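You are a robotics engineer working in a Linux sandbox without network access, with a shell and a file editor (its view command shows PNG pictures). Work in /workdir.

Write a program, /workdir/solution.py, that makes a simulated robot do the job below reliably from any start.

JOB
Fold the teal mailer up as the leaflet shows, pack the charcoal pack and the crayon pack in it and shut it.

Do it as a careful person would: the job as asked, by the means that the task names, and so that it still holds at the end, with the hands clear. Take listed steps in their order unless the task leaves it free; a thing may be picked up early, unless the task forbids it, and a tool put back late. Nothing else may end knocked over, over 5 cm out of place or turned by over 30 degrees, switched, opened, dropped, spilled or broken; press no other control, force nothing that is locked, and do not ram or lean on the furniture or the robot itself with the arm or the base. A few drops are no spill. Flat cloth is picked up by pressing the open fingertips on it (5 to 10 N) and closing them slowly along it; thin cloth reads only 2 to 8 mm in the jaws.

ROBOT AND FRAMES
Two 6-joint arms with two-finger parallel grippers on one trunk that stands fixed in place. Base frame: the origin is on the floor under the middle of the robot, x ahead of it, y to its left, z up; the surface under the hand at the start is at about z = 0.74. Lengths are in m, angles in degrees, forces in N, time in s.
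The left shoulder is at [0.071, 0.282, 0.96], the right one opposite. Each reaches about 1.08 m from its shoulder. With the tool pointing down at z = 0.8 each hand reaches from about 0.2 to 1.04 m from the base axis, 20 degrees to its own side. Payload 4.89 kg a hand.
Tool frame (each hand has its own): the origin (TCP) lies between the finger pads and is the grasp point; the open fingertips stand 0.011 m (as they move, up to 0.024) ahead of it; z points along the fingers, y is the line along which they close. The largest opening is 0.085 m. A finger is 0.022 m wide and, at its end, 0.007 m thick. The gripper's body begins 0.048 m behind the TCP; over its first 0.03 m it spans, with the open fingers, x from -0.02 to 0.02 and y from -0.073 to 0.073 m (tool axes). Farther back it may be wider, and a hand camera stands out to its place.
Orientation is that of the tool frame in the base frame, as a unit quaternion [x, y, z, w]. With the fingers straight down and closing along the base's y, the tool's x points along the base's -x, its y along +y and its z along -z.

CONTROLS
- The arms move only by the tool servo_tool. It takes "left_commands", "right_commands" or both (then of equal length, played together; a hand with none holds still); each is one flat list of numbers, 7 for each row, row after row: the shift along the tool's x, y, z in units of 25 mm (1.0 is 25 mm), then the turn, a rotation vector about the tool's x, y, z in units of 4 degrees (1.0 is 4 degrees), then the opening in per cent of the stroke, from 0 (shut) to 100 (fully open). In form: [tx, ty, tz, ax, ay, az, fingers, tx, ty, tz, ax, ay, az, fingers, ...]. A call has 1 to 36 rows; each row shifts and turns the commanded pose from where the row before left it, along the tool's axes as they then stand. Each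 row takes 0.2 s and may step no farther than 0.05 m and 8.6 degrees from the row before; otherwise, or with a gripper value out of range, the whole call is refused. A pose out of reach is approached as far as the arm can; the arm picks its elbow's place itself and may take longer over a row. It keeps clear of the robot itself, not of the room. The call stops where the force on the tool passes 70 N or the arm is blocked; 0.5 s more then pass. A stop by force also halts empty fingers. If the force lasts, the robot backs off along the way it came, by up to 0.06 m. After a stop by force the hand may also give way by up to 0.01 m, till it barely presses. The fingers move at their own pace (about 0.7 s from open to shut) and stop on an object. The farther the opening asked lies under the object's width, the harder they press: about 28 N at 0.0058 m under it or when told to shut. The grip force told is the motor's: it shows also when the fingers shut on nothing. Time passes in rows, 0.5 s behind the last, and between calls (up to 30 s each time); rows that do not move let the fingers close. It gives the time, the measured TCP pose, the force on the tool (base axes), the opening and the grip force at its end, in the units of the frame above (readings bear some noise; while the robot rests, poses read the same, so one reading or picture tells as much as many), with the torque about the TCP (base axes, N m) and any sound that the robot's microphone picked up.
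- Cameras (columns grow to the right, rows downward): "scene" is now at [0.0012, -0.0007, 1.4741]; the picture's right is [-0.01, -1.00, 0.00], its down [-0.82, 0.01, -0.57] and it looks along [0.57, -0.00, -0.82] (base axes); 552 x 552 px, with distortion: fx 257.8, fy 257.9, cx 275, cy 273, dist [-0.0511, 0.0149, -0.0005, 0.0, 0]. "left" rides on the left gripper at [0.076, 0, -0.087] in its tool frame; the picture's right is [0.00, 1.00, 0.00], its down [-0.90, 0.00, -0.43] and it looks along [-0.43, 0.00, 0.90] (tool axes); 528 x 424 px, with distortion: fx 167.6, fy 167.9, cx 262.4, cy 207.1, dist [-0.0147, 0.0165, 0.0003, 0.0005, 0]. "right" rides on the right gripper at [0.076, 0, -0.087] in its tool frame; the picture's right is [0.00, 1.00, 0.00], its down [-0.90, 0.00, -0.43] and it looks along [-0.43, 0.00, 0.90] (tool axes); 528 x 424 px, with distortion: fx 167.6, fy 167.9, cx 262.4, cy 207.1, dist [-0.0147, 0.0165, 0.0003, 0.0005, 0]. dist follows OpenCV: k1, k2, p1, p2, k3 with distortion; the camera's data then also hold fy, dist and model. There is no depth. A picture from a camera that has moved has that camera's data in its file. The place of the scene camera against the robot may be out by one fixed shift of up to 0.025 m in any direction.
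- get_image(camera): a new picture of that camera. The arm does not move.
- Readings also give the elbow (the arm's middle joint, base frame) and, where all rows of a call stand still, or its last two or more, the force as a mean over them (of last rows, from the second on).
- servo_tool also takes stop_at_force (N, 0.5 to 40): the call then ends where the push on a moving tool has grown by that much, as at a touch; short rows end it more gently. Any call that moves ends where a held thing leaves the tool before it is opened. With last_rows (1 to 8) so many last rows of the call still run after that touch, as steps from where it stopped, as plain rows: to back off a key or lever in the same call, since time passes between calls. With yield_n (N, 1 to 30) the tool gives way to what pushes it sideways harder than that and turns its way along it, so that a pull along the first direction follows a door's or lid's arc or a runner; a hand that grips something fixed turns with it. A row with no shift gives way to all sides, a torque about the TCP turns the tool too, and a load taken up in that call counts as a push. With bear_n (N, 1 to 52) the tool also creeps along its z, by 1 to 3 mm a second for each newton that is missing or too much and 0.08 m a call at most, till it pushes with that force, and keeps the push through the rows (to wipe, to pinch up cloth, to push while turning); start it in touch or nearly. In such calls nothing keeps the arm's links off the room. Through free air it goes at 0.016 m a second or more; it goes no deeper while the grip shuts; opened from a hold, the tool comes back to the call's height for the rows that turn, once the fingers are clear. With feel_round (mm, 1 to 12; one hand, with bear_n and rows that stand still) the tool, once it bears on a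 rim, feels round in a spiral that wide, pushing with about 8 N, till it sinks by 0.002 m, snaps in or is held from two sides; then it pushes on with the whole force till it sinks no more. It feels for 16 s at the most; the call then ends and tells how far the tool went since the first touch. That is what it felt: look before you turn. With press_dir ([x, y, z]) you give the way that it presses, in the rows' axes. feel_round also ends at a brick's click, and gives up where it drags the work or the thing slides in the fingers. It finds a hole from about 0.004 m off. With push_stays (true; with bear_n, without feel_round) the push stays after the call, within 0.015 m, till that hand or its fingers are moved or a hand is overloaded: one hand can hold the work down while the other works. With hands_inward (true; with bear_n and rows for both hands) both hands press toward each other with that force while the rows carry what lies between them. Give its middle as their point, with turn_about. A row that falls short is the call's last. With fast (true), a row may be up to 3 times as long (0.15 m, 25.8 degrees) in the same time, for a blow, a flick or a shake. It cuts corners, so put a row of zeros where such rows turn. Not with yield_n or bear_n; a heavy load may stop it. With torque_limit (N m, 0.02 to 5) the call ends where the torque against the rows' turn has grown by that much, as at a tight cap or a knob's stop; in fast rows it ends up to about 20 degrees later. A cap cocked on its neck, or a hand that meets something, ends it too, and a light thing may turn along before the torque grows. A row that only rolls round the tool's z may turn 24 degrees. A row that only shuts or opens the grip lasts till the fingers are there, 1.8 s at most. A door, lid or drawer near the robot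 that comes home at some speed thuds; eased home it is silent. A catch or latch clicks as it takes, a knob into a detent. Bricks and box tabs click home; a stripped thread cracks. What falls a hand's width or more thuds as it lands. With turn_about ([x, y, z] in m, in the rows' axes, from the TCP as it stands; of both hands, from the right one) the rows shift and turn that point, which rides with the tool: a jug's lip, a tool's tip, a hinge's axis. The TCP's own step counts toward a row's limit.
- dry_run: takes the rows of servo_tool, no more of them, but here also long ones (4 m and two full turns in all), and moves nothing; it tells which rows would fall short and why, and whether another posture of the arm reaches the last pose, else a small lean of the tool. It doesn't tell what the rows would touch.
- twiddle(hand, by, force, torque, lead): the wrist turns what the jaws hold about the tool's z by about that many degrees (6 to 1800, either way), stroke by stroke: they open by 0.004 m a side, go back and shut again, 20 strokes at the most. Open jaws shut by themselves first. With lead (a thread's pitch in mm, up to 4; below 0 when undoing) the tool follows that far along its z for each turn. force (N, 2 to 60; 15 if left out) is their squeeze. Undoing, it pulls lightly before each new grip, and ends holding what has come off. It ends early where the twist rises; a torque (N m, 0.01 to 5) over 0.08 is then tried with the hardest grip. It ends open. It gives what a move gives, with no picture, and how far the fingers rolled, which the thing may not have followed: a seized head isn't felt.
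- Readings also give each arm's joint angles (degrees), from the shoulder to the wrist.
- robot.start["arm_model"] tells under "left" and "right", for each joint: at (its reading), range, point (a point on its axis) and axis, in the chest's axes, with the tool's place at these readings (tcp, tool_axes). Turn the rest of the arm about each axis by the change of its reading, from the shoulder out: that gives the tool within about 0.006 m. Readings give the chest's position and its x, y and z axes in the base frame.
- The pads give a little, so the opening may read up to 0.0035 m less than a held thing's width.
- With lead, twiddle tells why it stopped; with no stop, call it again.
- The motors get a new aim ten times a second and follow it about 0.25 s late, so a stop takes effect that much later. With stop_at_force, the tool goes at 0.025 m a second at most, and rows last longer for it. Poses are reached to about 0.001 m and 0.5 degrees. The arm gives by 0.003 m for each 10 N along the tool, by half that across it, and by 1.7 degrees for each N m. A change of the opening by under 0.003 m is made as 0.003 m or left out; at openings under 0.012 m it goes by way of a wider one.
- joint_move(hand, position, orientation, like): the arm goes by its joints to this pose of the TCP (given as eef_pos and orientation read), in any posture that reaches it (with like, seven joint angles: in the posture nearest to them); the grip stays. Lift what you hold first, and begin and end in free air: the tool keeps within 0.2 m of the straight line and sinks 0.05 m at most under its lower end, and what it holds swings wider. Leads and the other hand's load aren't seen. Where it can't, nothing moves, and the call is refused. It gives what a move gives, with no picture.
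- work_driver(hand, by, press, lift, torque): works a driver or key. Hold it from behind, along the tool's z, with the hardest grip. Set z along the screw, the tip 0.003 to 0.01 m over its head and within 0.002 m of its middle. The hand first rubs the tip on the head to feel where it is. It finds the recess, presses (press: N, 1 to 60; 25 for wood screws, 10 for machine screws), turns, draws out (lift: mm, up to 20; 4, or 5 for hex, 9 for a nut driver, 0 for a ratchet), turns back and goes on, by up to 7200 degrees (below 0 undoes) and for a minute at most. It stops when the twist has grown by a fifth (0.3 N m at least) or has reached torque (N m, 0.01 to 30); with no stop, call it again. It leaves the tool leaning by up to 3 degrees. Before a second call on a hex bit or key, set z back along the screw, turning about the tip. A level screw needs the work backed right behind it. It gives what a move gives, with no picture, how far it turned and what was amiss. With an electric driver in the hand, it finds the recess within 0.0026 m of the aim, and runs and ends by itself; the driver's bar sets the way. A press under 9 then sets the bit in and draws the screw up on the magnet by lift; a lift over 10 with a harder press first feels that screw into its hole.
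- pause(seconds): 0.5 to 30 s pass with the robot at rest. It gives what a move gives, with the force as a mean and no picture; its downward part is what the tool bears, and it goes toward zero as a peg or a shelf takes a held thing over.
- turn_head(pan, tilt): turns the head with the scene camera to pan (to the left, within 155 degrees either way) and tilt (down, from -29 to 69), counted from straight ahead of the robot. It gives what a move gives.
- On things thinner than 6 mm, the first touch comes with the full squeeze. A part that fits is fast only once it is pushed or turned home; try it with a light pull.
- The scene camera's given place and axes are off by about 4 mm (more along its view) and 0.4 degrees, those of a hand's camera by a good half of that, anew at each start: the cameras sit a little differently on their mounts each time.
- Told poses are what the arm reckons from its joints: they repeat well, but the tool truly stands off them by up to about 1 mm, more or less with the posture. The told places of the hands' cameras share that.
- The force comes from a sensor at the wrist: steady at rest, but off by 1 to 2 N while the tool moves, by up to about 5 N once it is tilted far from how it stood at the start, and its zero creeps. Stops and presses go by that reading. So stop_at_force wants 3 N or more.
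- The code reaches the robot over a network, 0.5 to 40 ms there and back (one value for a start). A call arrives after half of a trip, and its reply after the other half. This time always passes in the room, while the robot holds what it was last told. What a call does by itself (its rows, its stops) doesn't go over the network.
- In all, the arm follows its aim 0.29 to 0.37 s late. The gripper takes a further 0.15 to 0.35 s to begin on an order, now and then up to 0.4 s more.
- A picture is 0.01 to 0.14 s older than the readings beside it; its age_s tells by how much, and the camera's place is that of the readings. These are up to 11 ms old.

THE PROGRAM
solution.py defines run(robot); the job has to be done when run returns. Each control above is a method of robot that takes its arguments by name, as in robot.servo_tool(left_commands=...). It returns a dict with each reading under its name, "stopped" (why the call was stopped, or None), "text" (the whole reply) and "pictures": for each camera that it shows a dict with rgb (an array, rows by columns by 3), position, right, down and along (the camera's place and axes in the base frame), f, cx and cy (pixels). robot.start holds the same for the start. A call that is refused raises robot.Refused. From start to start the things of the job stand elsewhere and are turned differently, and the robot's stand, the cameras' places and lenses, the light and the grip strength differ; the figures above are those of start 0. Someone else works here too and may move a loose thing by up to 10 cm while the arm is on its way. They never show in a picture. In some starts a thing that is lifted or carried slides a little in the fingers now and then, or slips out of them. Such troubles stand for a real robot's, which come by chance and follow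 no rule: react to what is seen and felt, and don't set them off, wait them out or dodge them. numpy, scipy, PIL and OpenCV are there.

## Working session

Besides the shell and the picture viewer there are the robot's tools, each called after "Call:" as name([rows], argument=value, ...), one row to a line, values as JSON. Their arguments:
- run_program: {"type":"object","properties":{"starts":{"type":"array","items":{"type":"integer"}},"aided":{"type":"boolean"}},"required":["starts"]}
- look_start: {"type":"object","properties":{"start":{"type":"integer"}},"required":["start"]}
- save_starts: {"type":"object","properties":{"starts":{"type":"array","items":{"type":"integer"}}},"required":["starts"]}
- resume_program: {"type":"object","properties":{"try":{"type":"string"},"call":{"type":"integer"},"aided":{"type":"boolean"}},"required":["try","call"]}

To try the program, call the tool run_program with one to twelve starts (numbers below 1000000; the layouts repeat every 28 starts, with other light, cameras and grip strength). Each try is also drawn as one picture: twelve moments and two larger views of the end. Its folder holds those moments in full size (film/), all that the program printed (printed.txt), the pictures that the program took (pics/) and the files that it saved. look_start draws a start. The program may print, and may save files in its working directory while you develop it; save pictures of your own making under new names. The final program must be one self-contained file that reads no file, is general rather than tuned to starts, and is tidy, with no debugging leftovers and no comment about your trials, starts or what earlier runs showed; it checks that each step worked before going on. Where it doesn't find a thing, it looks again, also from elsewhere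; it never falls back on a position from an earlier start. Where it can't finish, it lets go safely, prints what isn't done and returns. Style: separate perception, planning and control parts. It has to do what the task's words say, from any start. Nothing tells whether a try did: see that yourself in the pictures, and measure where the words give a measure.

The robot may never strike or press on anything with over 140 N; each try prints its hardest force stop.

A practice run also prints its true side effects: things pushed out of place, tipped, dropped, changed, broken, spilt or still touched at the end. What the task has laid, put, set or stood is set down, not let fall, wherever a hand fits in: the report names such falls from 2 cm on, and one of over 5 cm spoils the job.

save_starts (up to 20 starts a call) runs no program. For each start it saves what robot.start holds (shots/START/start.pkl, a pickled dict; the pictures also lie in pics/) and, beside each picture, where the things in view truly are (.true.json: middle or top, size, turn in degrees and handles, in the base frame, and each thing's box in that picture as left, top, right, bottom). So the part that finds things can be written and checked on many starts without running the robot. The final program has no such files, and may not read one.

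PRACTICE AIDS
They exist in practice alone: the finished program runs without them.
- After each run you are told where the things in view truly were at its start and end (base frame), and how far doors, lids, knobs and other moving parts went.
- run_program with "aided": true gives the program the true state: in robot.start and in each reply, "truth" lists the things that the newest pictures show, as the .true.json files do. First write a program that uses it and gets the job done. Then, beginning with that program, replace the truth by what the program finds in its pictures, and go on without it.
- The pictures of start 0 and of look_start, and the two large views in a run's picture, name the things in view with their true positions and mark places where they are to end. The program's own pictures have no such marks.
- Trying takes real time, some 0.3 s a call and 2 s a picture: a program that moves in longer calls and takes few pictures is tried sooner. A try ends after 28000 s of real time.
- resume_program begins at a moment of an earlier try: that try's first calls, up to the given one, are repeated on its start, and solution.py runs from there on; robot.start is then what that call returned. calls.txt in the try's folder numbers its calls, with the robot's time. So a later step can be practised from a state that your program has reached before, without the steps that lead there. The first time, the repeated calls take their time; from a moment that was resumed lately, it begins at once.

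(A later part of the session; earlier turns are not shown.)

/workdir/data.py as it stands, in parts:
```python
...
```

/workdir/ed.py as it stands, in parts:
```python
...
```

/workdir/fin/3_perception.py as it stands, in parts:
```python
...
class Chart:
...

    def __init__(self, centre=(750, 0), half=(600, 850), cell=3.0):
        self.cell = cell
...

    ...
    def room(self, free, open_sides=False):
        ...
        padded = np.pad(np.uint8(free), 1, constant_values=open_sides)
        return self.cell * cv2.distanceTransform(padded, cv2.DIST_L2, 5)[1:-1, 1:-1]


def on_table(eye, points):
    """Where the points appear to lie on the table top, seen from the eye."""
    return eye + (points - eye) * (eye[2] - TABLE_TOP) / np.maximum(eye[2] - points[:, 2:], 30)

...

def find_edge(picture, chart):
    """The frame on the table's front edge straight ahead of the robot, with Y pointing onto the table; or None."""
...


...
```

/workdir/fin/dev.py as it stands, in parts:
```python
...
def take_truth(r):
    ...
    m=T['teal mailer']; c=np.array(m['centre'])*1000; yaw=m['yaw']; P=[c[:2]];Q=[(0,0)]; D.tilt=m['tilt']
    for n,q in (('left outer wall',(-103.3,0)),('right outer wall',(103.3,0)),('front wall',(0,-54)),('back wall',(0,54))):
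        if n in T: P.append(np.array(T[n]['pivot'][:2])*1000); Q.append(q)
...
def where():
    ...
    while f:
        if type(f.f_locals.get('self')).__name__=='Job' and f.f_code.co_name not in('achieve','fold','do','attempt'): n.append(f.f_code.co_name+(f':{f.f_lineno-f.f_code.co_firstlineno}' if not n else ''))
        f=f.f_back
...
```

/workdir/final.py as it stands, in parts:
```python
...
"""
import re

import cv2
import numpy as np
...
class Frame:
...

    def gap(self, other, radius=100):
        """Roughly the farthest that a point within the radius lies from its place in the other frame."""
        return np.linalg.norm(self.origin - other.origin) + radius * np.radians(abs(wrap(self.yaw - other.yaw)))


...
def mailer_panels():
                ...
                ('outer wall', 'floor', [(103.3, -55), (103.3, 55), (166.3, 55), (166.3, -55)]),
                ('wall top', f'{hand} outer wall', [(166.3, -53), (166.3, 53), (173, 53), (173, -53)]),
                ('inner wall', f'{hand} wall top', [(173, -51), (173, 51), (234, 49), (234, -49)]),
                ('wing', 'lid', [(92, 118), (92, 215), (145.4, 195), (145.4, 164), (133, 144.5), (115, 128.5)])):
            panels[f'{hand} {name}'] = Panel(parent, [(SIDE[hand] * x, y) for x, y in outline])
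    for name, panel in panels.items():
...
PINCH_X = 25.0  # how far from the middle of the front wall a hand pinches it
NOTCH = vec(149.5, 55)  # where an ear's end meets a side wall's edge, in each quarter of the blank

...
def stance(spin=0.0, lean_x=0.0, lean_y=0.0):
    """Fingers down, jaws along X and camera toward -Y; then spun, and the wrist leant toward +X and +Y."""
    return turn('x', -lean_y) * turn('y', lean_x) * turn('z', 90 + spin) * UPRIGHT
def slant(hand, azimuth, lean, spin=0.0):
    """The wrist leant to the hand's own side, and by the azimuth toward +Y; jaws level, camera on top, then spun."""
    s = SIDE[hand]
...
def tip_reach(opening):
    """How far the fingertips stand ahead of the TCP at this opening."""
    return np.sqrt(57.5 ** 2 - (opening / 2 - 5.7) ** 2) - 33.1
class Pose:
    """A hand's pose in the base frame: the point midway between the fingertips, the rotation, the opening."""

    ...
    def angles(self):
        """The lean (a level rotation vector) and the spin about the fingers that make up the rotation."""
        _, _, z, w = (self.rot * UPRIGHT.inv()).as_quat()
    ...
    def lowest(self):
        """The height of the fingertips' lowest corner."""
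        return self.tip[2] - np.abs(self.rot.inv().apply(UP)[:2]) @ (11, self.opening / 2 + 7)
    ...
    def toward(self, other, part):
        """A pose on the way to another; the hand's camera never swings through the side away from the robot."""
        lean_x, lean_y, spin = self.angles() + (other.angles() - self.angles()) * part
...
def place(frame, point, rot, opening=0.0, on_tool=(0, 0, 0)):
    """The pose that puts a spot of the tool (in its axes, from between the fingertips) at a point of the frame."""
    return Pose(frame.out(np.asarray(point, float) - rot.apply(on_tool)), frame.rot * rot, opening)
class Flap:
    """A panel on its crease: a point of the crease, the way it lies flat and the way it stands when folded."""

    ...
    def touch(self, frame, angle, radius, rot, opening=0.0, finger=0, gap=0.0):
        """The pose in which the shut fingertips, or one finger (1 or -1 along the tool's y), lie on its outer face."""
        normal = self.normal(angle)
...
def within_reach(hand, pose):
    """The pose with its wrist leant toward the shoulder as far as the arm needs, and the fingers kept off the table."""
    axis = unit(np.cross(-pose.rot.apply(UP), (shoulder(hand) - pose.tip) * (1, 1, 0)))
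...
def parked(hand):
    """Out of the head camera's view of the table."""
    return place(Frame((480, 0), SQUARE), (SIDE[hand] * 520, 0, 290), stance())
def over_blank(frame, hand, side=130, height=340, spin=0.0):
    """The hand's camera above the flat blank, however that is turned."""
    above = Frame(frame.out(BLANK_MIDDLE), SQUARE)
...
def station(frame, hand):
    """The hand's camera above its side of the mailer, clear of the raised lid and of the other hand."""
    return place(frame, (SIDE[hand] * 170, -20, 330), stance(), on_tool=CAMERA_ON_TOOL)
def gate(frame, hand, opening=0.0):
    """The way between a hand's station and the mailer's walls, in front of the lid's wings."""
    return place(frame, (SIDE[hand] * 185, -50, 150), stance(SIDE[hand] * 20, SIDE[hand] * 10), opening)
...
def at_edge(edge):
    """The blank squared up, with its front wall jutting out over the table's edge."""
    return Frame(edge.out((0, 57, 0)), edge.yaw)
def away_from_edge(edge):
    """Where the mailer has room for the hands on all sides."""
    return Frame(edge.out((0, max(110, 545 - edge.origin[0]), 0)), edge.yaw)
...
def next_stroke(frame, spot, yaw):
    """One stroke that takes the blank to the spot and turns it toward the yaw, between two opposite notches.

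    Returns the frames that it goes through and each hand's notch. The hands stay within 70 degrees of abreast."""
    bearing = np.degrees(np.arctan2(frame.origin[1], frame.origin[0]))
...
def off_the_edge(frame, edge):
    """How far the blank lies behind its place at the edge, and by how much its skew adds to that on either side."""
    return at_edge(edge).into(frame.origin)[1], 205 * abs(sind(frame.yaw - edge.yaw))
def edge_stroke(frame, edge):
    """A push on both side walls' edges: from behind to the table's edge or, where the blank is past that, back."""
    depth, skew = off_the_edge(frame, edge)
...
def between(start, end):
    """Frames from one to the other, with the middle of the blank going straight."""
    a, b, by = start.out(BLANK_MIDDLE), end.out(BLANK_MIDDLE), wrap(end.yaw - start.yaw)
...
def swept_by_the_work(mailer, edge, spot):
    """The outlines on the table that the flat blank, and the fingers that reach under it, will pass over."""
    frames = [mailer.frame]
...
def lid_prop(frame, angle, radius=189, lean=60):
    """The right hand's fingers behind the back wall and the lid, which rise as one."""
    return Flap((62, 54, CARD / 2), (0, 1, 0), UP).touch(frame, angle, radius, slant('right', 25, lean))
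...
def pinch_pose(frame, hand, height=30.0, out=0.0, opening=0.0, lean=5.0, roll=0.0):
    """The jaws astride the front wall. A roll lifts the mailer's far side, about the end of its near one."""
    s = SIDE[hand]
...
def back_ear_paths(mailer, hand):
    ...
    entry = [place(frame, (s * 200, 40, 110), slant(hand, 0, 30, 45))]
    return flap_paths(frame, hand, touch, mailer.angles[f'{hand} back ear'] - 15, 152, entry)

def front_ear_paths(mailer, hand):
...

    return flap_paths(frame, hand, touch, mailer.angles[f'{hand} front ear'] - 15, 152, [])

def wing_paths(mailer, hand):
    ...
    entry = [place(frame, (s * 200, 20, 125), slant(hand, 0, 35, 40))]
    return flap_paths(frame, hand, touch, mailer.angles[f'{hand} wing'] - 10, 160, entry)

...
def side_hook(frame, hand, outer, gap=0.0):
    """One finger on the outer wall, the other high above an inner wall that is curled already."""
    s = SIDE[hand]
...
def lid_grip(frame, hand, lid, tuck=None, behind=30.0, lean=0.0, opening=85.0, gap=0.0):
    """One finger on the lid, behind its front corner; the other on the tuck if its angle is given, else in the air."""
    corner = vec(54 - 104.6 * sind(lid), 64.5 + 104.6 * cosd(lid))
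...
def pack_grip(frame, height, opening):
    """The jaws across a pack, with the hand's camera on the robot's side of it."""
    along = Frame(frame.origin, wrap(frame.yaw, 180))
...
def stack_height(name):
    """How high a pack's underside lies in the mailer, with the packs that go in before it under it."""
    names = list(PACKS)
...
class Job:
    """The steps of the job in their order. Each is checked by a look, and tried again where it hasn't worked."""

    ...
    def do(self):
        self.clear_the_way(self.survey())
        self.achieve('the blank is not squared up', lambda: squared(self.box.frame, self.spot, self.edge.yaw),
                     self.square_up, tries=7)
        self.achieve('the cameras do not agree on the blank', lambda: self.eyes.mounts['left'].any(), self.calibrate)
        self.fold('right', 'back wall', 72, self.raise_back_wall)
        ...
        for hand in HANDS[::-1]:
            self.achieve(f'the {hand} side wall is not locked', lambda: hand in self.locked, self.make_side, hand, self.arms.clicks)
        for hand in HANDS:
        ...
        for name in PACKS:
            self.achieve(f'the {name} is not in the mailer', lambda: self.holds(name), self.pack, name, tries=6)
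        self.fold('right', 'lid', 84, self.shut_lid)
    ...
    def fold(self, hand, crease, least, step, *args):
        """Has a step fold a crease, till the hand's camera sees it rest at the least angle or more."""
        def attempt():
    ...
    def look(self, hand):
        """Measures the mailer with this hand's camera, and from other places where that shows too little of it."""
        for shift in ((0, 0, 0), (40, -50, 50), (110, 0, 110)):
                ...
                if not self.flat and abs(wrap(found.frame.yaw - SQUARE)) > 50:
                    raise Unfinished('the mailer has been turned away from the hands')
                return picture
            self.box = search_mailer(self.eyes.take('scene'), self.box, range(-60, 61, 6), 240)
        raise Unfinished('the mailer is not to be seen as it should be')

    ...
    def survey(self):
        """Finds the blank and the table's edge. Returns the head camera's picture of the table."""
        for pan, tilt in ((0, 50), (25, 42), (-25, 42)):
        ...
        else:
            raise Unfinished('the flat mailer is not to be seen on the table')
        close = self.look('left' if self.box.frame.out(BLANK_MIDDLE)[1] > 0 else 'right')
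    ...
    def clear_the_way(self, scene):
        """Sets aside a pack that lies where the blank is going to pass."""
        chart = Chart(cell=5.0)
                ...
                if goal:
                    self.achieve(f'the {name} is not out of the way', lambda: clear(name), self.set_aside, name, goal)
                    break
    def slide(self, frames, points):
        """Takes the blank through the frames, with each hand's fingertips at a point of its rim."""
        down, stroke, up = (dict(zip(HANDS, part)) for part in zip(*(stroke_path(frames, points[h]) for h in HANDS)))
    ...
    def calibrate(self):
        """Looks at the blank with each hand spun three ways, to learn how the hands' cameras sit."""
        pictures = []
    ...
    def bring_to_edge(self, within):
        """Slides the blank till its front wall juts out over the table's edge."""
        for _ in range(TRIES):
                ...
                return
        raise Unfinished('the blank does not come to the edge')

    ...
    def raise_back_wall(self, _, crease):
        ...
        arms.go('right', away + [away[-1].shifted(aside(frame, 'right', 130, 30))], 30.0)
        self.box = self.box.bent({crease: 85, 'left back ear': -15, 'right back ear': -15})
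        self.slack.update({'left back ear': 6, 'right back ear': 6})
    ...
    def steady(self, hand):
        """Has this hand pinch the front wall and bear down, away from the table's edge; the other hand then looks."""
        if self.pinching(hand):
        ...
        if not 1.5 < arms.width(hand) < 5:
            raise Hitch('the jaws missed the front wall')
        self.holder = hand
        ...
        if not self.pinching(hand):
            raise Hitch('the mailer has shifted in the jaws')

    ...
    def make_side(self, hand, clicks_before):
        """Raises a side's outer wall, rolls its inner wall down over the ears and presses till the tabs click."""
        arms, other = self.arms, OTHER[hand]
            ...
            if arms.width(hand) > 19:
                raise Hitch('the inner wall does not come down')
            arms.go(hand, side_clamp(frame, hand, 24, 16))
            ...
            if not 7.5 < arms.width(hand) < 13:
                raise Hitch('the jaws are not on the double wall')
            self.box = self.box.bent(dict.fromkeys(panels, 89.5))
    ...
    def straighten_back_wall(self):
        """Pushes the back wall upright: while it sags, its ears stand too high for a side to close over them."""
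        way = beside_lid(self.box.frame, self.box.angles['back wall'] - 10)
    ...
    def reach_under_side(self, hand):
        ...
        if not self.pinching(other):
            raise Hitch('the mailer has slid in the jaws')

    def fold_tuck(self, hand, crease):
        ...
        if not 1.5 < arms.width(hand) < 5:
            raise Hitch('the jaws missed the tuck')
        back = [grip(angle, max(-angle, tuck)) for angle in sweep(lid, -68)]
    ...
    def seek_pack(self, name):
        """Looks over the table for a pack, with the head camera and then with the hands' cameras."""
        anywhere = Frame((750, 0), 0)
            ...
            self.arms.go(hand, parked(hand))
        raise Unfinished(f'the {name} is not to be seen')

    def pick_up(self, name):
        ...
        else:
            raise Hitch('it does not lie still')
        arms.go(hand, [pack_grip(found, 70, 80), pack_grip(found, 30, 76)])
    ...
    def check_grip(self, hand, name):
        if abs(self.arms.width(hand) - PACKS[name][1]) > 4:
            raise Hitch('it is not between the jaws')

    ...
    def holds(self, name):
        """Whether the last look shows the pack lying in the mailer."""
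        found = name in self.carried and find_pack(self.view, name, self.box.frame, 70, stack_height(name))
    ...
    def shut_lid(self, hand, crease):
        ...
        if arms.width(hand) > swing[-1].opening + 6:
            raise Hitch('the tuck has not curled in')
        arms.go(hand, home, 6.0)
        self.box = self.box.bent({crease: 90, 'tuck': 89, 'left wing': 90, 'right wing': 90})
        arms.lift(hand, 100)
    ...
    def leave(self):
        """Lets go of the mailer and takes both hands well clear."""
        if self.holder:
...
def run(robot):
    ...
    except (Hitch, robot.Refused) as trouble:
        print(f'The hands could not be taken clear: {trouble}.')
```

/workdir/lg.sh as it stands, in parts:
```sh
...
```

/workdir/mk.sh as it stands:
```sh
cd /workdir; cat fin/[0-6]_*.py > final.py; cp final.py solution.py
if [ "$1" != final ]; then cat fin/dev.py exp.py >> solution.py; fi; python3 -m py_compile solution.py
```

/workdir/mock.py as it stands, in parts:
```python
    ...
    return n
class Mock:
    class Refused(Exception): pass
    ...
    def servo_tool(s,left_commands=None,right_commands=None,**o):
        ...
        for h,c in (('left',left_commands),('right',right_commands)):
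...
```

```bash
cd /workdir; ./lg.sh 055_start24 212 246 'pick_up|PACK|back_off|pack:' | cut -c1-150; bash mk.sh; python3 - <<'EOF'
s=open('mock.py').read()
if 'TRACE' not in s:
    s=s.replace("        if left_commands and right_commands: assert","        TRACE.append((names[-1],np.round(left_commands or [],3).tolist(),np.round(right_commands or [],3).tolist(),str({a:np.round(b,3) for a,b in o.items()})))\n        if left_commands and right_commands: assert").replace("class Mock:","TRACE=[]\nclass Mock:")+"    pickle.dump(TRACE,open(f'/tmp/trace{n}.pkl','wb')); TRACE.clear()\n"
    open('mock.py','w').write(s)
EOF
(python3 mock.py 21 & python3 mock.py 3; wait); cp /tmp/trace21.pkl /tmp/old21.pkl; cp /tmp/trace3.pkl /tmp/old3.pkl; cp -r fin fin_057
```

```text
213 pick_up:7 L[-403 68 110]F0w85 |[-0.9 1.3 0.6] 
 PACK 214 ch left [0. 0. 0.]
215 pick_up:16 L[-407 70 30]F1w76 |[-0.9 1.3 0.6] 
216 pick_up:17 L[-407 71 7]F1w76 |[-0.9 1.3 0.6] 
217 pick_up:18 L[-408 70 7]F1w44 |[-0.9 1.3 0.6] 
218 pick_up:19 L[-408 70 22]F1w44 |[-0.9 1.3 0.6] ch[745. 405. 765.]t0 
221 pack:12 L[-406 74 30]F1w38 |[0.2 1. 0.2] ch[745. 405. 748.]t0 stopped in row 9 (left hand): the held thing left the tool 
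222 pack:12 L[-215 -50 97]F1w38 |[0.3 0.8 0.2] 
223 back_off:7 L[-216 -51 142]F1w50 |[0.3 0.8 0.2] 
 PACK 226 ch right None
227 pick_up:7 L[-406 74 111]F1w85 |[0.2 0.8 0.1] 
 PACK 228 ch left [0. 0. 0.]
229 pick_up:12 L[-406 74 221]F1w85 |[0.2 0.8 0.1] 
230 pick_up:7 L[-407 74 111]F1w85 |[0.2 0.8 0.1] 
 PACK 231 ch left [0. 0. 0.]
232 pick_up:16 L[-407 74 31]F0w76 |[0.2 0.8 0.1] 
233 pick_up:17 L[-407 74 8]F1w76 |[0.2 0.8 0.1] 
234 pick_up:18 L[-407 74 7]F1w44 |[0.2 0.8 0.1] 
235 pick_up:19 L[-407 74 23]F1w44 |[0.2 0.8 0.1] ch[745. 406. 764.]t0 
238 pack:12 L[-214 -50 98]F2w44 |[-0. 0.7 0.1] ch[617. 216. 839.]t0 
239 pack:14 L[0 2 86]F1w44 |[-0. 0.8 0.2] ch[663. 1. 827.]t0 
240 pack:18 L[-0 2 25]F1w44 |[-0. 0.8 0.2] ch[663. 1. 766.]t0 
241 pack:24 L[-0 0 19]F1w44 |[-0. 0.8 0.2] ch[662. 1. 760.]t0 
242 pack:25 L[-0 1 31]F1w50 |[-0.1 3.2 0.] ch[665. 1. 751.]t0 
243 pack:26 L[-0 -49 130]F0w20 |[-0.1 3. 0.] 
 PACK 246 ch left [1.6 -1.7 -1.1]
start 3   calls 44 time 66 far: {}
start 21   calls 72 time 125 far: {}Traceback (most recent call last):
  File "/workdir/mock.py", line 64, in <module>
    try: run(m)
         ~~~^^^
  File "final.py", line 1557, in run
    job.do()
    ~~~~~~^^
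  File "final.py", line 1070, in do
    self.fold('right', 'back wall', 72, self.raise_back_wall)
    ~~~~~~~~~^^^^^^^^^^^^^^^^^^^^^^^^^^^^^^^^^^^^^^^^^^^^^^^^
  File "final.py", line 1105, in fold
    self.achieve(f'the {crease} is not folded', lambda: self.box.angles[crease] >= least, attempt)
    ~~~~~~~~~~~~^^^^^^^^^^^^^^^^^^^^^^^^^^^^^^^^^^^^^^^^^^^^^^^^^^^^^^^^^^^^^^^^^^^^^^^^^^^^^^^^^^
  File "final.py", line 1091, in achieve
    step(*args)
    ~~~~^^^^^^^
  File "final.py", line 1102, in attempt
    step(hand, crease, *args)
    ~~~~^^^^^^^^^^^^^^^^^^^^^
  File "final.py", line 1245, in raise_back_wall
    arms.hold_down('left', place(frame, (-30, 15, 5.5), stance(0, -15, -15)), 40)
    ~~~~~~~~~~~~~~^^^^^^^^^^^^^^^^^^^^^^^^^^^^^^^^^^^^^^^^^^^^^^^^^^^^^^^^^^^^^^^
  File "final.py", line 1036, in hold_down
    self.press(hand, newtons)
    ~~~~~~~~~~^^^^^^^^^^^^^^^
  File "final.py", line 1030, in press
    self.go(hand, dwell(self.aim[hand].shifted(shift), seconds), bear_n=newtons, press_dir=down, push_stays=True)
    ~~~~~~~^^^^^^^^^^^^^^^^^^^^^^^^^^^^^^^^^^^^^^^^^^^^^^^^^^^^^^^^^^^^^^^^^^^^^^^^^^^^^^^^^^^^^^^^^^^^^^^^^^^^^^
  File "final.py", line 1021, in go
    self.move({hand: path}, speed, **options)
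    ~~~~~~~~~^^^^^^^^^^^^^^^^^^^^^^^^^^^^^^^^
  File "final.py", line 1010, in move
    done += max(1, self._call({h: [self.aim[h]] + s[done + 1:done + 37] for h, s in steps.items()}, options))
                   ~~~~~~~~~~^^^^^^^^^^^^^^^^^^^^^^^^^^^^^^^^^^^^^^^^^^^^^^^^^^^^^^^^^^^^^^^^^^^^^^^^^^^^^^^
  File "final.py", line 987, in _call
    self.state = self.robot.servo_tool(**{h + '_commands': self._rows(s) for h, s in steps.items()}, **options)
                 ~~~~~~~~~~~~~~~~~~~~~^^^^^^^^^^^^^^^^^^^^^^^^^^^^^^^^^^^^^^^^^^^^^^^^^^^^^^^^^^^^^^^^^^^^^^^^^
  File "/workdir/mock.py", line 18, in servo_tool
    TRACE.append((names[-1],np.round(left_commands or [],3).tolist(),np.round(right_commands or [],3).tolist(),str({a:np.round(b,3) for a,b in o.items()})))
                                                                                                                      ~~~~~~~~^^^^^
    return _wrapfunc(a, 'round', decimals=decimals, out=out)
    return _wrapit(obj, method, *args, **kwds)
    result = getattr(arr, method)(*args, **kwds)
numpy._core._exceptions._UFuncOutputCastingError: Cannot cast ufunc 'multiply' output from dtype('float64') to dtype('bool') with casting rule 'same_kind'
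Traceback (most recent call last):
  File "/workdir/mock.py", line 64, in <module>
    try: run(m)
         ~~~^^^
  File "final.py", line 1557, in run
    job.do()
    ~~~~~~^^
  File "final.py", line 1070, in do
    self.fold('right', 'back wall', 72, self.raise_back_wall)
    ~~~~~~~~~^^^^^^^^^^^^^^^^^^^^^^^^^^^^^^^^^^^^^^^^^^^^^^^^
  File "final.py", line 1105, in fold
    self.achieve(f'the {crease} is not folded', lambda: self.box.angles[crease] >= least, attempt)
    ~~~~~~~~~~~~^^^^^^^^^^^^^^^^^^^^^^^^^^^^^^^^^^^^^^^^^^^^^^^^^^^^^^^^^^^^^^^^^^^^^^^^^^^^^^^^^^
  File "final.py", line 1091, in achieve
    step(*args)
    ~~~~^^^^^^^
  File "final.py", line 1102, in attempt
    step(hand, crease, *args)
    ~~~~^^^^^^^^^^^^^^^^^^^^^
  File "final.py", line 1245, in raise_back_wall
    arms.hold_down('left', place(frame, (-30, 15, 5.5), stance(0, -15, -15)), 40)
    ~~~~~~~~~~~~~~^^^^^^^^^^^^^^^^^^^^^^^^^^^^^^^^^^^^^^^^^^^^^^^^^^^^^^^^^^^^^^^
  File "final.py", line 1036, in hold_down
    self.press(hand, newtons)
    ~~~~~~~~~~^^^^^^^^^^^^^^^
  File "final.py", line 1030, in press
    self.go(hand, dwell(self.aim[hand].shifted(shift), seconds), bear_n=newtons, press_dir=down, push_stays=True)
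    ~~~~~~~^^^^^^^^^^^^^^^^^^^^^^^^^^^^^^^^^^^^^^^^^^^^^^^^^^^^^^^^^^^^^^^^^^^^^^^^^^^^^^^^^^^^^^^^^^^^^^^^^^^^^^
  File "final.py", line 1021, in go
    self.move({hand: path}, speed, **options)
    ~~~~~~~~~^^^^^^^^^^^^^^^^^^^^^^^^^^^^^^^^
  File "final.py", line 1010, in move
    done += max(1, self._call({h: [self.aim[h]] + s[done + 1:done + 37] for h, s in steps.items()}, options))
                   ~~~~~~~~~~^^^^^^^^^^^^^^^^^^^^^^^^^^^^^^^^^^^^^^^^^^^^^^^^^^^^^^^^^^^^^^^^^^^^^^^^^^^^^^^
  File "final.py", line 987, in _call
    self.state = self.robot.servo_tool(**{h + '_commands': self._rows(s) for h, s in steps.items()}, **options)
                 ~~~~~~~~~~~~~~~~~~~~~^^^^^^^^^^^^^^^^^^^^^^^^^^^^^^^^^^^^^^^^^^^^^^^^^^^^^^^^^^^^^^^^^^^^^^^^^
  File "/workdir/mock.py", line 18, in servo_tool
    TRACE.append((names[-1],np.round(left_commands or [],3).tolist(),np.round(right_commands or [],3).tolist(),str({a:np.round(b,3) for a,b in o.items()})))
                                                                                                                      ~~~~~~~~^^^^^
numpy._core._exceptions._UFuncOutputCastingError: Cannot cast ufunc 'multiply' output from dtype('float64') to dtype('bool') with casting rule 'same_kind'
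```

```bash
cd /workdir && sed -i 's/str({a:np.round(b,3) for a,b in o.items()})/str({a:np.round(np.float64(b),3) for a,b in o.items()})/' mock.py; (python3 mock.py 21 & python3 mock.py 3; wait) 2>&1 | tail -n 4; cp /tmp/trace21.pkl /tmp/old21.pkl; cp /tmp/trace3.pkl /tmp/old3.pkl; python3 - <<'EOF'
import pickle
for s in pickle.load(open('/workdir/runs/055_start24/shots.pkl','rb')):
    if s['n'] in(214,228,231): print(s['n'],s['find'],s['packs']['charcoal pack']['centre'],s['packs']['charcoal pack']['yaw'])
EOF
```

```text
start 3 The mailer is folded, packed and shut.
  calls 246 time 494 far: {}
start 21 The mailer is folded, packed and shut.
  calls 274 time 553 far: {}
214 [('charcoal pack', array([743., 400., 740.]), 42.0, 160, 0.0)] [0.746, 0.404, 0.748] 44.0
228 [('charcoal pack', array([746., 404., 740.]), 44.0, 160, 0.0)] [0.745, 0.405, 0.748] 8.0
231 [('charcoal pack', array([745., 405., 740.]), -172.0, 160, 0.0)] [0.745, 0.405, 0.748] 8.0
```

```bash
cd /workdir && cat > fin/4_planning.py <<'EOF'

# ================================================================= planning

UPRIGHT = Rot.from_quat([0, 1, 0, 0])
CAMERA_ON_TOOL = vec(76, 0, -111)  # from between the shut fingertips
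LONGEST_STRETCH = 803.0  # a little short of a straight arm
NOTCH = vec(149.5, 55)  # where an ear's end meets a side wall's edge, in each quarter of the blank
GRIP_HEIGHT = 7.0  # of the fingertips, above the underside of a pack that they hold
DEEPEST = 19.0  # any lower in the mailer, the open fingers would wedge between its front and back walls


# ---- poses of a hand

def stance(spin=0.0, lean_x=0.0, lean_y=0.0):
    """Fingers down, jaws along X and camera toward -Y; then spun, and the wrist leant toward +X and +Y."""
    return turn('x', -lean_y) * turn('y', lean_x) * turn('z', 90 + spin) * UPRIGHT


def slant(hand, azimuth, lean, spin=0.0):
    """The wrist leant to the hand's own side, and by the azimuth toward +Y; jaws level, camera on top, then spun."""
    s = SIDE[hand]
    return turn('z', 90 - s * (90 - azimuth)) * turn('y', lean) * stance(s * spin - 90)


def tip_reach(opening):
    """How far the fingertips stand ahead of the TCP at this opening."""
    return np.sqrt(57.5 ** 2 - (opening / 2 - 5.7) ** 2) - 33.1


class Pose:
    """A hand's pose in the base frame: the point midway between the fingertips, the rotation, the opening."""

    def __init__(self, tip, rot, opening):
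        self.tip, self.rot, self.opening = np.array(tip, float), rot, float(opening)

    @property
    def tcp(self):
        return self.tip - self.rot.apply([0, 0, tip_reach(self.opening)])

    def angles(self):
        """The lean (a level rotation vector) and the spin about the fingers that make up the rotation."""
        _, _, z, w = (self.rot * UPRIGHT.inv()).as_quat()
        spin = wrap(2 * np.degrees(np.arctan2(z, w)))
        lean = (self.rot * UPRIGHT.inv() * turn('z', -spin)).as_rotvec(degrees=True)
        return vec(lean[0], lean[1], spin)

    def lowest(self):
        """The height of the fingertips' lowest corner."""
        return self.tip[2] - np.abs(self.rot.inv().apply(UP)[:2]) @ (11, self.opening / 2 + 7)

    def shifted(self, by):
        return Pose(self.tip + by, self.rot, self.opening)

    def opened(self, opening):
        return Pose(self.tip, self.rot, opening)

    def toward(self, other, part):
        """A pose on the way to another; the hand's camera never swings through the side away from the robot."""
        lean_x, lean_y, spin = self.angles() + (other.angles() - self.angles()) * part
        rot = Rot.from_rotvec([lean_x, lean_y, 0], degrees=True) * turn('z', spin) * UPRIGHT
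        return Pose(self.tip + (other.tip - self.tip) * part, rot, self.opening + (other.opening - self.opening) * part)


def place(frame, point, rot, opening=0.0, on_tool=(0, 0, 0)):
    """The pose that puts a spot of the tool (in its axes, from between the fingertips) at a point of the frame."""
    return Pose(frame.out(np.asarray(point, float) - rot.apply(on_tool)), frame.rot * rot, opening)


class Flap:
    """A panel on its crease: a point of the crease, the way it lies flat and the way it stands when folded."""

    def __init__(self, crease, flat, folded):
        self.crease, self.flat, self.folded = (np.array(v, float) for v in (crease, flat, folded))

    def point(self, angle, radius):
        return self.crease + radius * (self.flat * cosd(angle) + self.folded * sind(angle))

    def normal(self, angle):
        return self.folded * cosd(angle) - self.flat * sind(angle)

    def touch(self, frame, angle, radius, rot, opening=0.0, finger=0, gap=0.0):
        """The pose in which the shut fingertips, or one finger (1 or -1 along the tool's y), lie on its outer face."""
        normal = self.normal(angle)
        across = np.abs(rot.inv().apply(normal))
        half = 11 * across[0] + (3.5 if finger else 7) * across[1]
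        return place(frame, self.point(angle, radius) - normal * (CARD / 2 + half + gap), rot, opening,
                     (0, finger * (opening / 2 + 3.5), 0))


def shoulder(hand):
    return vec(60, -SIDE[hand] * 420, 960)


def stretch(hand, pose):
    """How far the upper arm and the forearm have to span for this pose, by the lengths of the wrist's links."""
    along = pose.rot.apply(UP)
    x, y, z = pose.tcp - 242 * along - shoulder(hand)
    radial = np.sqrt(max(x * x + y * y - 134 ** 2, 1))
    heading = np.arctan2(y, x) - SIDE[hand] * np.arctan2(134, radial)
    link = unit(vec(-along[2], along[0] * np.cos(heading) + along[1] * np.sin(heading)))
    return np.linalg.norm(vec(radial, z) - 100 * link)


def within_reach(hand, pose):
    """The pose with its wrist leant toward the shoulder as far as the arm needs, and the fingers kept off the table."""
    axis = unit(np.cross(-pose.rot.apply(UP), (shoulder(hand) - pose.tip) * (1, 1, 0)))
    for lean in np.arange(0, 40, 0.5):
        leant = Pose(pose.tip, Rot.from_rotvec(axis * lean, degrees=True) * pose.rot, pose.opening)
        if stretch(hand, leant) < LONGEST_STRETCH:
            break
    return leant.shifted(max(0, min(pose.lowest(), TABLE_TOP + 2) - leant.lowest()) * UP)


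def sweep(start, end, step=15):
    return np.linspace(start, end, int(np.ceil(abs(end - start) / step)) + 1)


def dwell(pose, seconds):
    return [pose] * int(5 * seconds)


def aside(frame, hand, length, up=0.0):
    return frame.rot.apply([SIDE[hand] * length, 0, up])


# ---- where the hands wait and look

def parked(hand):
    """Out of the head camera's view of the table."""
    return place(Frame((480, 0), SQUARE), (SIDE[hand] * 520, 0, 290), stance())


def over_blank(frame, hand, side=130, height=340, spin=0.0):
    """The hand's camera above the flat blank, however that is turned."""
    above = Frame(frame.out(BLANK_MIDDLE), SQUARE)
    return place(above, (SIDE[hand] * side, -35, height), stance(SIDE[hand] * spin), on_tool=CAMERA_ON_TOOL)


def station(frame, hand):
    """The hand's camera above its side of the mailer, clear of the raised lid and of the other hand."""
    return place(frame, (SIDE[hand] * 170, -20, 330), stance(), on_tool=CAMERA_ON_TOOL)


def gate(frame, hand, opening=0.0):
    """The way between a hand's station and the mailer's walls, in front of the lid's wings."""
    return place(frame, (SIDE[hand] * 185, -50, 150), stance(SIDE[hand] * 20, SIDE[hand] * 10), opening)


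def viewpoint_shifts(hand):
    """From where a hand waits to the places that it looks at the mailer from, one after the other."""
    return [vec(ahead, -SIDE[hand] * out, up) for ahead, out, up in ((0, 0, 0), (-50, 40, 50), (0, 110, 110))]


def calibration_poses(frame, hand):
    return [over_blank(frame, hand, 70, height, spin) for spin, height in ((0, 230), (-90, 320), (0, 340), (90, 320))]


def search_poses(hand):
    """Places from which the hand's camera covers its half of the table."""
    return [place(Frame((x, -SIDE[hand] * y), SQUARE), (0, 0, 270), stance())
            for x, y in ((520, 400), (740, 400), (700, 150), (500, 150))]


def retreat(pose, width):
    """The jaws opened from what is between them, then drawn back along the fingers and up above the walls."""
    pose = pose.opened(min(85, max(pose.opening, width + 12)) if width > 1.5 else 0)
    back = pose.shifted(-45 * pose.rot.apply(UP))
    return dwell(pose, 0.8) + [back, back.shifted(max(0, TABLE_TOP + 110 - back.tip[2]) * UP)]


def well_clear(hand, pose):
    return pose.shifted(vec(0, -SIDE[hand] * 120, 20))


# ---- sliding the blank

def blank_at(middle, yaw):
    return Frame(middle - turn('z', yaw).apply(BLANK_MIDDLE), yaw)


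def at_edge(edge):
    """The blank squared up, with its front wall jutting out over the table's edge."""
    return Frame(edge.out((0, 57, 0)), edge.yaw)


def away_from_edge(edge):
    """Where the mailer has room for the hands on all sides."""
    return Frame(edge.out((0, max(110, 545 - edge.origin[0]), 0)), edge.yaw)


def between(start, end):
    """Frames from one to the other, with the middle of the blank going straight."""
    a, b, by = start.out(BLANK_MIDDLE), end.out(BLANK_MIDDLE), wrap(end.yaw - start.yaw)
    count = int(max(np.linalg.norm(b - a) / 10, abs(by) / 3.5)) + 2
    return [blank_at(a + (b - a) * part, start.yaw + by * part) for part in np.linspace(0, 1, count)]


def squared(frame, spot, yaw):
    return np.linalg.norm(frame.out(BLANK_MIDDLE) - spot) < 60 and abs(wrap(frame.yaw - yaw)) < 12


def turning_stroke(frame, spot, yaw):
    """One stroke that takes the blank to the spot and turns it toward the yaw, between two opposite notches.

    Returns the frames that it goes through and each hand's notch. The hands stay within 70 degrees of abreast."""
    bearing = np.degrees(np.arctan2(frame.origin[1], frame.origin[0]))
    options = []
    for quarter in ((1, 1), (1, -1), (-1, 1), (-1, -1)):
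        skew = wrap(frame.yaw - SQUARE + np.degrees(np.arctan2(23 * quarter[1], 54 * quarter[0])))
        by = np.clip(wrap(yaw - frame.yaw), -70 - skew, 70 - skew)
        awkward = max(abs(skew), abs(skew - bearing))
        options.append((max(awkward, 76), abs(wrap(yaw - frame.yaw - by)), awkward, by, quarter))
    *_, by, quarter = min(options)
    there = blank_at(spot, frame.yaw)
    frames = between(frame, there) + between(there, blank_at(spot, frame.yaw + by))
    return frames, {hand: SIDE[hand] * NOTCH * quarter for hand in HANDS}


def off_the_edge(frame, edge):
    """How far the blank lies behind its place at the edge, and by how much its skew adds to that on either side."""
    return at_edge(edge).into(frame.origin)[1], 205 * abs(sind(frame.yaw - edge.yaw))


def edge_stroke(frame, edge):
    """A push on both side walls' edges: from behind to the table's edge or, where the blank is past that, back."""
    depth, skew = off_the_edge(frame, edge)
    behind = depth > skew - 2
    goal = at_edge(edge).out((edge.into(frame.origin)[0], 0 if behind else max(depth, 0) + skew + 12, 0))
    points = {hand: vec(SIDE[hand] * 198, 50 if behind else -50) for hand in HANDS}
    return between(frame, Frame(goal, edge.yaw)), points


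def stroke_plan(frames, points):
    """Each hand's way down beside its point of the blank's rim, its way with it through the frames, and up again."""
    quarter_turns = round((SQUARE - frames[0].yaw - wrap(frames[-1].yaw - frames[0].yaw) / 2) / 90)
    half = vec(11, 7) if quarter_turns % 2 else vec(7, 11)

    def beside(*stops):
        return {hand: [place(frame, (*point + np.sign(point) * (half + play), 0.6 + height), stance(90 * quarter_turns))
                       for frame, play, height in stops] for hand, point in points.items()}

    first, last = frames[0], frames[-1]
    along = [(frame, (1.5, 0.5), 0) for frame in frames + [last] * 2]
    return Plan(down=beside((first, 10, 110), (first, 10, 25)),
                push=beside((first, 10, 5), (first, 10, 0), (first, 10, 0), (first, 5, 0), *along, (last, 6, 0)),
                up=beside((last, 6, 110)))


class Workspace:
    """The use of the table: the spot where the blank is turned, what the work sweeps over, where a pack may wait."""

    def __init__(self, chart, table, mailer, edge):
        self.chart = chart
        x, y, _ = np.moveaxis(edge.into(chart.points.reshape(-1, 3)).reshape(chart.points.shape), -1, 0)
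        table = table & (y > 0)
        free_depth = y[~table & (np.abs(x) < BLANK_RADIUS) & (y > 250)].min(initial=600)
        self.spot = edge.out((0, np.clip(free_depth - BLANK_RADIUS - 35, 125, 190), 0))
        self.clearance = chart.distance_to(self._swept(mailer, edge))
        self.room = (chart.room(table) > 20) & (y < free_depth - 50)

    def _swept(self, mailer, edge):
        """The outlines on the table that the flat blank, and the fingers that reach under it, will pass over."""
        frames = [mailer.frame]
        while not squared(frames[-1], self.spot, edge.yaw):
            frames += turning_stroke(frames[-1], self.spot, edge.yaw)[0]
        frames += between(frames[-1], at_edge(edge)) + between(at_edge(edge), away_from_edge(edge))
        behind_lid = at_edge(edge).out([(40, 220, 0), (40, 300, 0), (190, 330, 0), (190, 220, 0)])
        beside_walls = away_from_edge(edge).out([(x, y, 0) for x in (-275, 275) for y in (-35, 15)])
        return [face for frame in frames for face in mailer.moved(frame).faces()] + [behind_lid, beside_walls]

    def spares(self, name, frame):
        """Whether the work passes by a pack that lies here."""
        return (self.clearance[self.chart.draw([pack_corners(name, frame)]) > 0] > 15).all()

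    def parking_place(self, name, packs):
        """The nearest frame, on the pack's own side, in which it and the fingers round it are in no way; or None."""
        points, now = self.chart.points, packs[name].origin
        x, y = points[..., 0], points[..., 1]
        reachable = (y * now[1] > 0) & (np.hypot(x - 70, np.abs(y) - 280) < 780) & (np.abs(y) < 560)
        apart = self.chart.distance_to([pack_corners(*item) for item in packs.items() if item[0] != name]) > 30
        for margin in (55, 40, 25):
            free, options = np.uint8(self.room & apart & (self.clearance > margin)), []
            for yaw, size in ((0, PACKS[name][:2] + (6, 24)), (90, PACKS[name][1::-1] + (24, 6))):
                fits = (cv2.erode(free, np.ones(np.int32(size / self.chart.cell), np.uint8)) > 0) & reachable
                options += [(np.linalg.norm(point - now), *point[:2], yaw) for point in points[fits]]
            if options:
                _, *origin, yaw = min(options)
                return Frame(origin, yaw)
        return None


# ---- the front and back walls

def seesaw_plan(frame):
    """The left hand presses the jutting front wall down, which tips the lid up for the right one to get under it."""
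    def on_wall(height):
        return place(frame, (-45, -104, height), stance(0, -15))

    def under_lid(back, up=0.0):
        return place(frame, (62 + back * cosd(25), 243 + back * sind(25), 13 + up), slant('right', 25, 60))

    over_lid = place(frame, (130, 200, 110), stance(-30, 20))
    return Plan(reach={'left': [on_wall(120), on_wall(30), on_wall(20)],
                       'right': [over_lid, under_lid(60, 40), under_lid(60, 8)]},
                tip={'left': on_wall(-5), 'right': under_lid(60)},
                slip_under=under_lid(0),
                release=[on_wall(height) for height in (-2, 1, 5, 40)])


def lid_prop(frame, angle, radius=189, lean=60):
    """The right hand's fingers behind the back wall and the lid, which rise as one."""
    return Flap((62, 54, CARD / 2), (0, 1, 0), UP).touch(frame, angle, radius, slant('right', 25, lean))


def way_behind_lid(frame, angle):
    ready = lid_prop(frame, angle)
    return [ready.shifted(aside(frame, 'right', 150, up)) for up in (60, 0)] + [ready]


def back_wall_plan(frame, start):
    """The back wall is raised with the floor held down; then, with the hold moved out of its way, creased hard."""
    def props(angles):
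        return [lid_prop(frame, angle) for angle in angles]

    onto_wall = [lid_prop(frame, *at) for at in ((132, 150, 60), (132, 100, 35), (132, 56, 5), (136, 54, 5))]
    away = [lid_prop(frame, 128, 56, 5), lid_prop(frame, 128, 100, 35)] + props((125, 110, 95, 80, 72))
    beside_lid = place(frame, (230, 20, 240), slant('right', 0, 25, 50))
    return Plan(floor_hold=place(frame, (-30, 15, 5.5), stance(0, -15, -15)),
                rise=props((*sweep(max(10, start), 100, 10), *sweep(90, 45))),
                side_hold=place(frame, (-157, 0, 7), stance(0, -35)),
                fold=props(sweep(50, 130, 10)) + onto_wall,
                away=away + [away[-1].shifted(aside(frame, 'right', 130, 30))],
                leave={'left': [gate(frame, 'left'), station(frame, 'left')],
                       'right': [beside_lid, station(frame, 'right')]})


def nudge_plan(mailer):
    """The back wall pushed a little past upright."""
    reach = way_behind_lid(mailer.frame, mailer.angles['back wall'] - 10)
    push = [lid_prop(mailer.frame, angle) for angle in (85, 95, 104)]
    return Plan(reach=reach, push=push + dwell(push[-1], 2) + push[::-1] + reach[-1:], leave=reach[::-1])


def front_wall_plan(mailer):
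    """With the floor held down, the right hand comes up under the jutting front wall and pushes it past its fold."""
    frame, start = mailer.frame, mailer.angles['front wall']
    wall = Flap((70, -54, CARD / 2), (0, -1, 0), UP)

    def corner(y, z):
        return place(frame, (70, y, z), stance(0, 0, -24), on_tool=(-11, 0, 0))

    def ramp(angle, past):
        return corner(-54 - 63 * cosd(angle) + past * sind(24), 63 * sind(angle) - past * cosd(24))

    def push(angle, gap=0.0):
        rot = stance(0, 0, np.interp(angle, [80, 130], [-24, 0]))
        return wall.touch(frame, angle, np.interp(angle, [100, 135], [48, 53]), rot, gap=gap)

    hold = place(frame, (-40, 21, 6.5), stance(0, -20, -8))
    beside = [place(frame, (120, -135, 110), stance()), corner(-130, 25)]
    under = [corner(-124, 0), corner(-113, -27)]
    fold = [ramp(0, 30), ramp(15, 25), ramp(30, 20), ramp(45, 15)] + [push(angle) for angle in sweep(62, 139)]
    if start > 45:
        beside, under, fold = beside[:1], [push(start, 12)], [push(angle) for angle in sweep(start, 139)]
    return Plan(reach={'left': [gate(frame, 'left'), hold.shifted(60 * UP)], 'right': beside},
                hold=hold, under=under, fold=fold + dwell(fold[-1], 4),
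                away=[push(angle) for angle in (120, 100, 80, 70)] + [push(70).shifted(60 * UP)],
                leave={hand: [gate(frame, hand), station(frame, hand)] for hand in HANDS})


# ---- holding the mailer by its front wall

def pinch_pose(frame, hand, height=30.0, out=0.0, opening=0.0, lean=5.0, roll=0.0):
    """The jaws astride the front wall. A roll lifts the mailer's far side, about the end of its near one."""
    s = SIDE[hand]
    tilt, pivot = turn('y', s * roll), vec(s * 235, 0, 0)
    point = pivot + tilt.apply(vec(s * 25, -54 - out, height) - pivot)
    return place(frame, point, tilt * stance(s * 90, s * lean), opening)


def pinch_plan(mailer, hand, goal, sides_up):
    """The jaws come down astride the leaning front wall, set it upright as they shut, and take the mailer to a goal."""
    frame, lean, out = mailer.frame, 15 if sides_up else 5, 42 * cosd(mailer.angles['front wall'])

    def astride(height, part, opening):
        return pinch_pose(frame, hand, height, out * part, opening, lean)

    return Plan(reach=[gate(frame, hand, 20), astride(125, 1, 44).shifted(aside(frame, hand, 40)), astride(80, 1, 44)],
                astride=astride(30, 1, 44),
                shut=[astride(30, 0.6, 20), astride(30, 0.2, 8)] + dwell(astride(30, 0, 0), 1),
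                shift=[pinch_pose(at, hand, height, lean=lean) for at, height in ((frame, 34), (goal, 34), (goal, 30))])


def unpinch(frame, pose, springs_back):
    """The jaws opened, with room for a front wall that springs back, and lifted off it."""
    pose = pose.shifted(frame.rot.apply([0, -4 if springs_back else 0, 0])).opened(36)
    return dwell(pose, 1) + [pose.shifted(frame.rot.apply([0, -4, 80]))]


# ---- the ears and the wings

def flap_plan(frame, hand, touch, start, limit, entry):
    """The way to a flap's outer face, the push far past its fold (card springs back), and the way out."""
    ready = touch(start, 8)
    away = [touch(angle) for angle in sweep(limit, 72, 25)]
    return Plan(reach=[gate(frame, hand), *entry, ready.shifted(aside(frame, hand, 45, 10))], ready=ready,
                fold=[touch(angle) for angle in sweep(start, limit)] + dwell(touch(limit), 3.6),
                away=away + [away[-1].shifted(aside(frame, hand, 48, 20))])


def side_slant(hand, angle, lean=50):
    return slant(hand, np.interp(angle, [-30, 30, 125, 155], [10, 2, -20, -35]), lean)


def back_ear_plan(mailer, hand):
    frame, s, lean = mailer.frame, SIDE[hand], mailer.angles['back wall']
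    wall = Flap((s * 100, 54, CARD / 2), (0, 1, 0), UP)
    ear = Flap(wall.point(lean, 15), (s, 0, 0), wall.normal(lean))

    def touch(angle, gap=0.0):
        return ear.touch(frame, angle, 35, side_slant(hand, angle, np.interp(angle, [110, 155], [50, 42])), gap=gap)

    entry = [place(frame, (s * 200, 40, 110), slant(hand, 0, 30, 45))]
    return flap_plan(frame, hand, touch, mailer.angles[f'{hand} back ear'] - 15, 152, entry)


def front_ear_plan(mailer, hand):
    frame, s = mailer.frame, SIDE[hand]
    ear = Flap((s * 100, -54, 25), (s, 0, 0), (0, 1, 0))

    def touch(angle, gap=0.0):
        return ear.touch(frame, angle, np.interp(angle, [60, 120], [28, 34]), stance(0, s * 25), gap=gap)

    return flap_plan(frame, hand, touch, mailer.angles[f'{hand} front ear'] - 15, 152, [])


def wing_plan(mailer, hand):
    frame, s = mailer.frame, SIDE[hand]
    lid_lean = 50 * sind(mailer.angles['lid']) - 113 * cosd(mailer.angles['back wall'])

    def touch(angle, gap=0.0):
        give = np.interp(angle, [0, 15, 120, 150], [-lid_lean, -9, 5, 8])
        wing = Flap((s * 92, 55.5 + give, 115), (s, 0, 0), (0, -1, 0))
        return wing.touch(frame, angle, 42, side_slant(hand, angle), gap=gap)

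    entry = [place(frame, (s * 200, 20, 125), slant(hand, 0, 35, 40))]
    return flap_plan(frame, hand, touch, mailer.angles[f'{hand} wing'] - 10, 160, entry)


# ---- the double side walls

def side_touch(frame, hand, outer, inner, gap=0.0):
    """A finger on the inner wall's outer face, with the outer wall and the inner one pointing at these angles."""
    s = SIDE[hand]
    side = Flap((s * 103.3, np.interp(inner, [90, 100], [-10, 0]), CARD / 2), (s, 0, 0), UP)
    wall = Flap(side.point(outer, 63) + side.point((outer + inner) / 2, 6.7) - side.crease, (s, 0, 0), UP)
    radius = np.interp(inner, [90, 100, 190, 205, 230], [46, 52, 44, 48, 60])
    lean = np.interp(inner, [30, 100, 170], [45, 15, 0])
    opening = np.interp(inner, [115, 150, 170, 190, 205, 218, 230], [0, 45, 65, 70, 63, 61, 53])
    return wall.touch(frame, inner, radius, stance(0, s * lean), opening, s, gap)


def side_hook(frame, hand, outer, gap=0.0):
    """One finger on the outer wall, the other high above an inner wall that is curled already."""
    s = SIDE[hand]
    return Flap((s * 103.3, 0, CARD / 2), (s, 0, 0), UP).touch(frame, outer, 48, stance(0, s * 30), 85, -s, gap)


def under_side_plan(frame, hand):
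    """The holding hand tips the mailer, so that the other one's fingers get under its flat side, and sets it back."""
    holder = OTHER[hand]
    under = place(frame, (SIDE[hand] * 216, -10, 8), stance(0, SIDE[hand] * 45))
    return Plan(tip={holder: [pinch_pose(frame, holder, 31), pinch_pose(frame, holder, 32, roll=5.5)],
                     hand: [under.shifted(aside(frame, hand, 50, 60)), under.shifted(aside(frame, hand, 45, 5))]},
                slip_under=under,
                level={holder: pinch_pose(frame, holder), hand: side_touch(frame, hand, 12, 12)})


def roll_plan(frame, hand, outer, inner):
    """From these angles on, the outer wall is pushed up and the inner one rolled over into the mailer.

    The fingers go low before they close, or they would drag the inner wall's tabs into the floor."""
    bend, rising = inner - outer, (*sweep(outer, 90), 90)
    if bend > 60:
        ready, rise = side_hook(frame, hand, outer, 16), [side_hook(frame, hand, angle) for angle in rising]
        roll = [place(frame, (SIDE[hand] * 73, 0, 56), stance(), 70), side_touch(frame, hand, 90, 230)]
    else:
        ready = side_touch(frame, hand, outer, inner, 12)
        rise = [side_touch(frame, hand, angle, angle + bend) for angle in rising]
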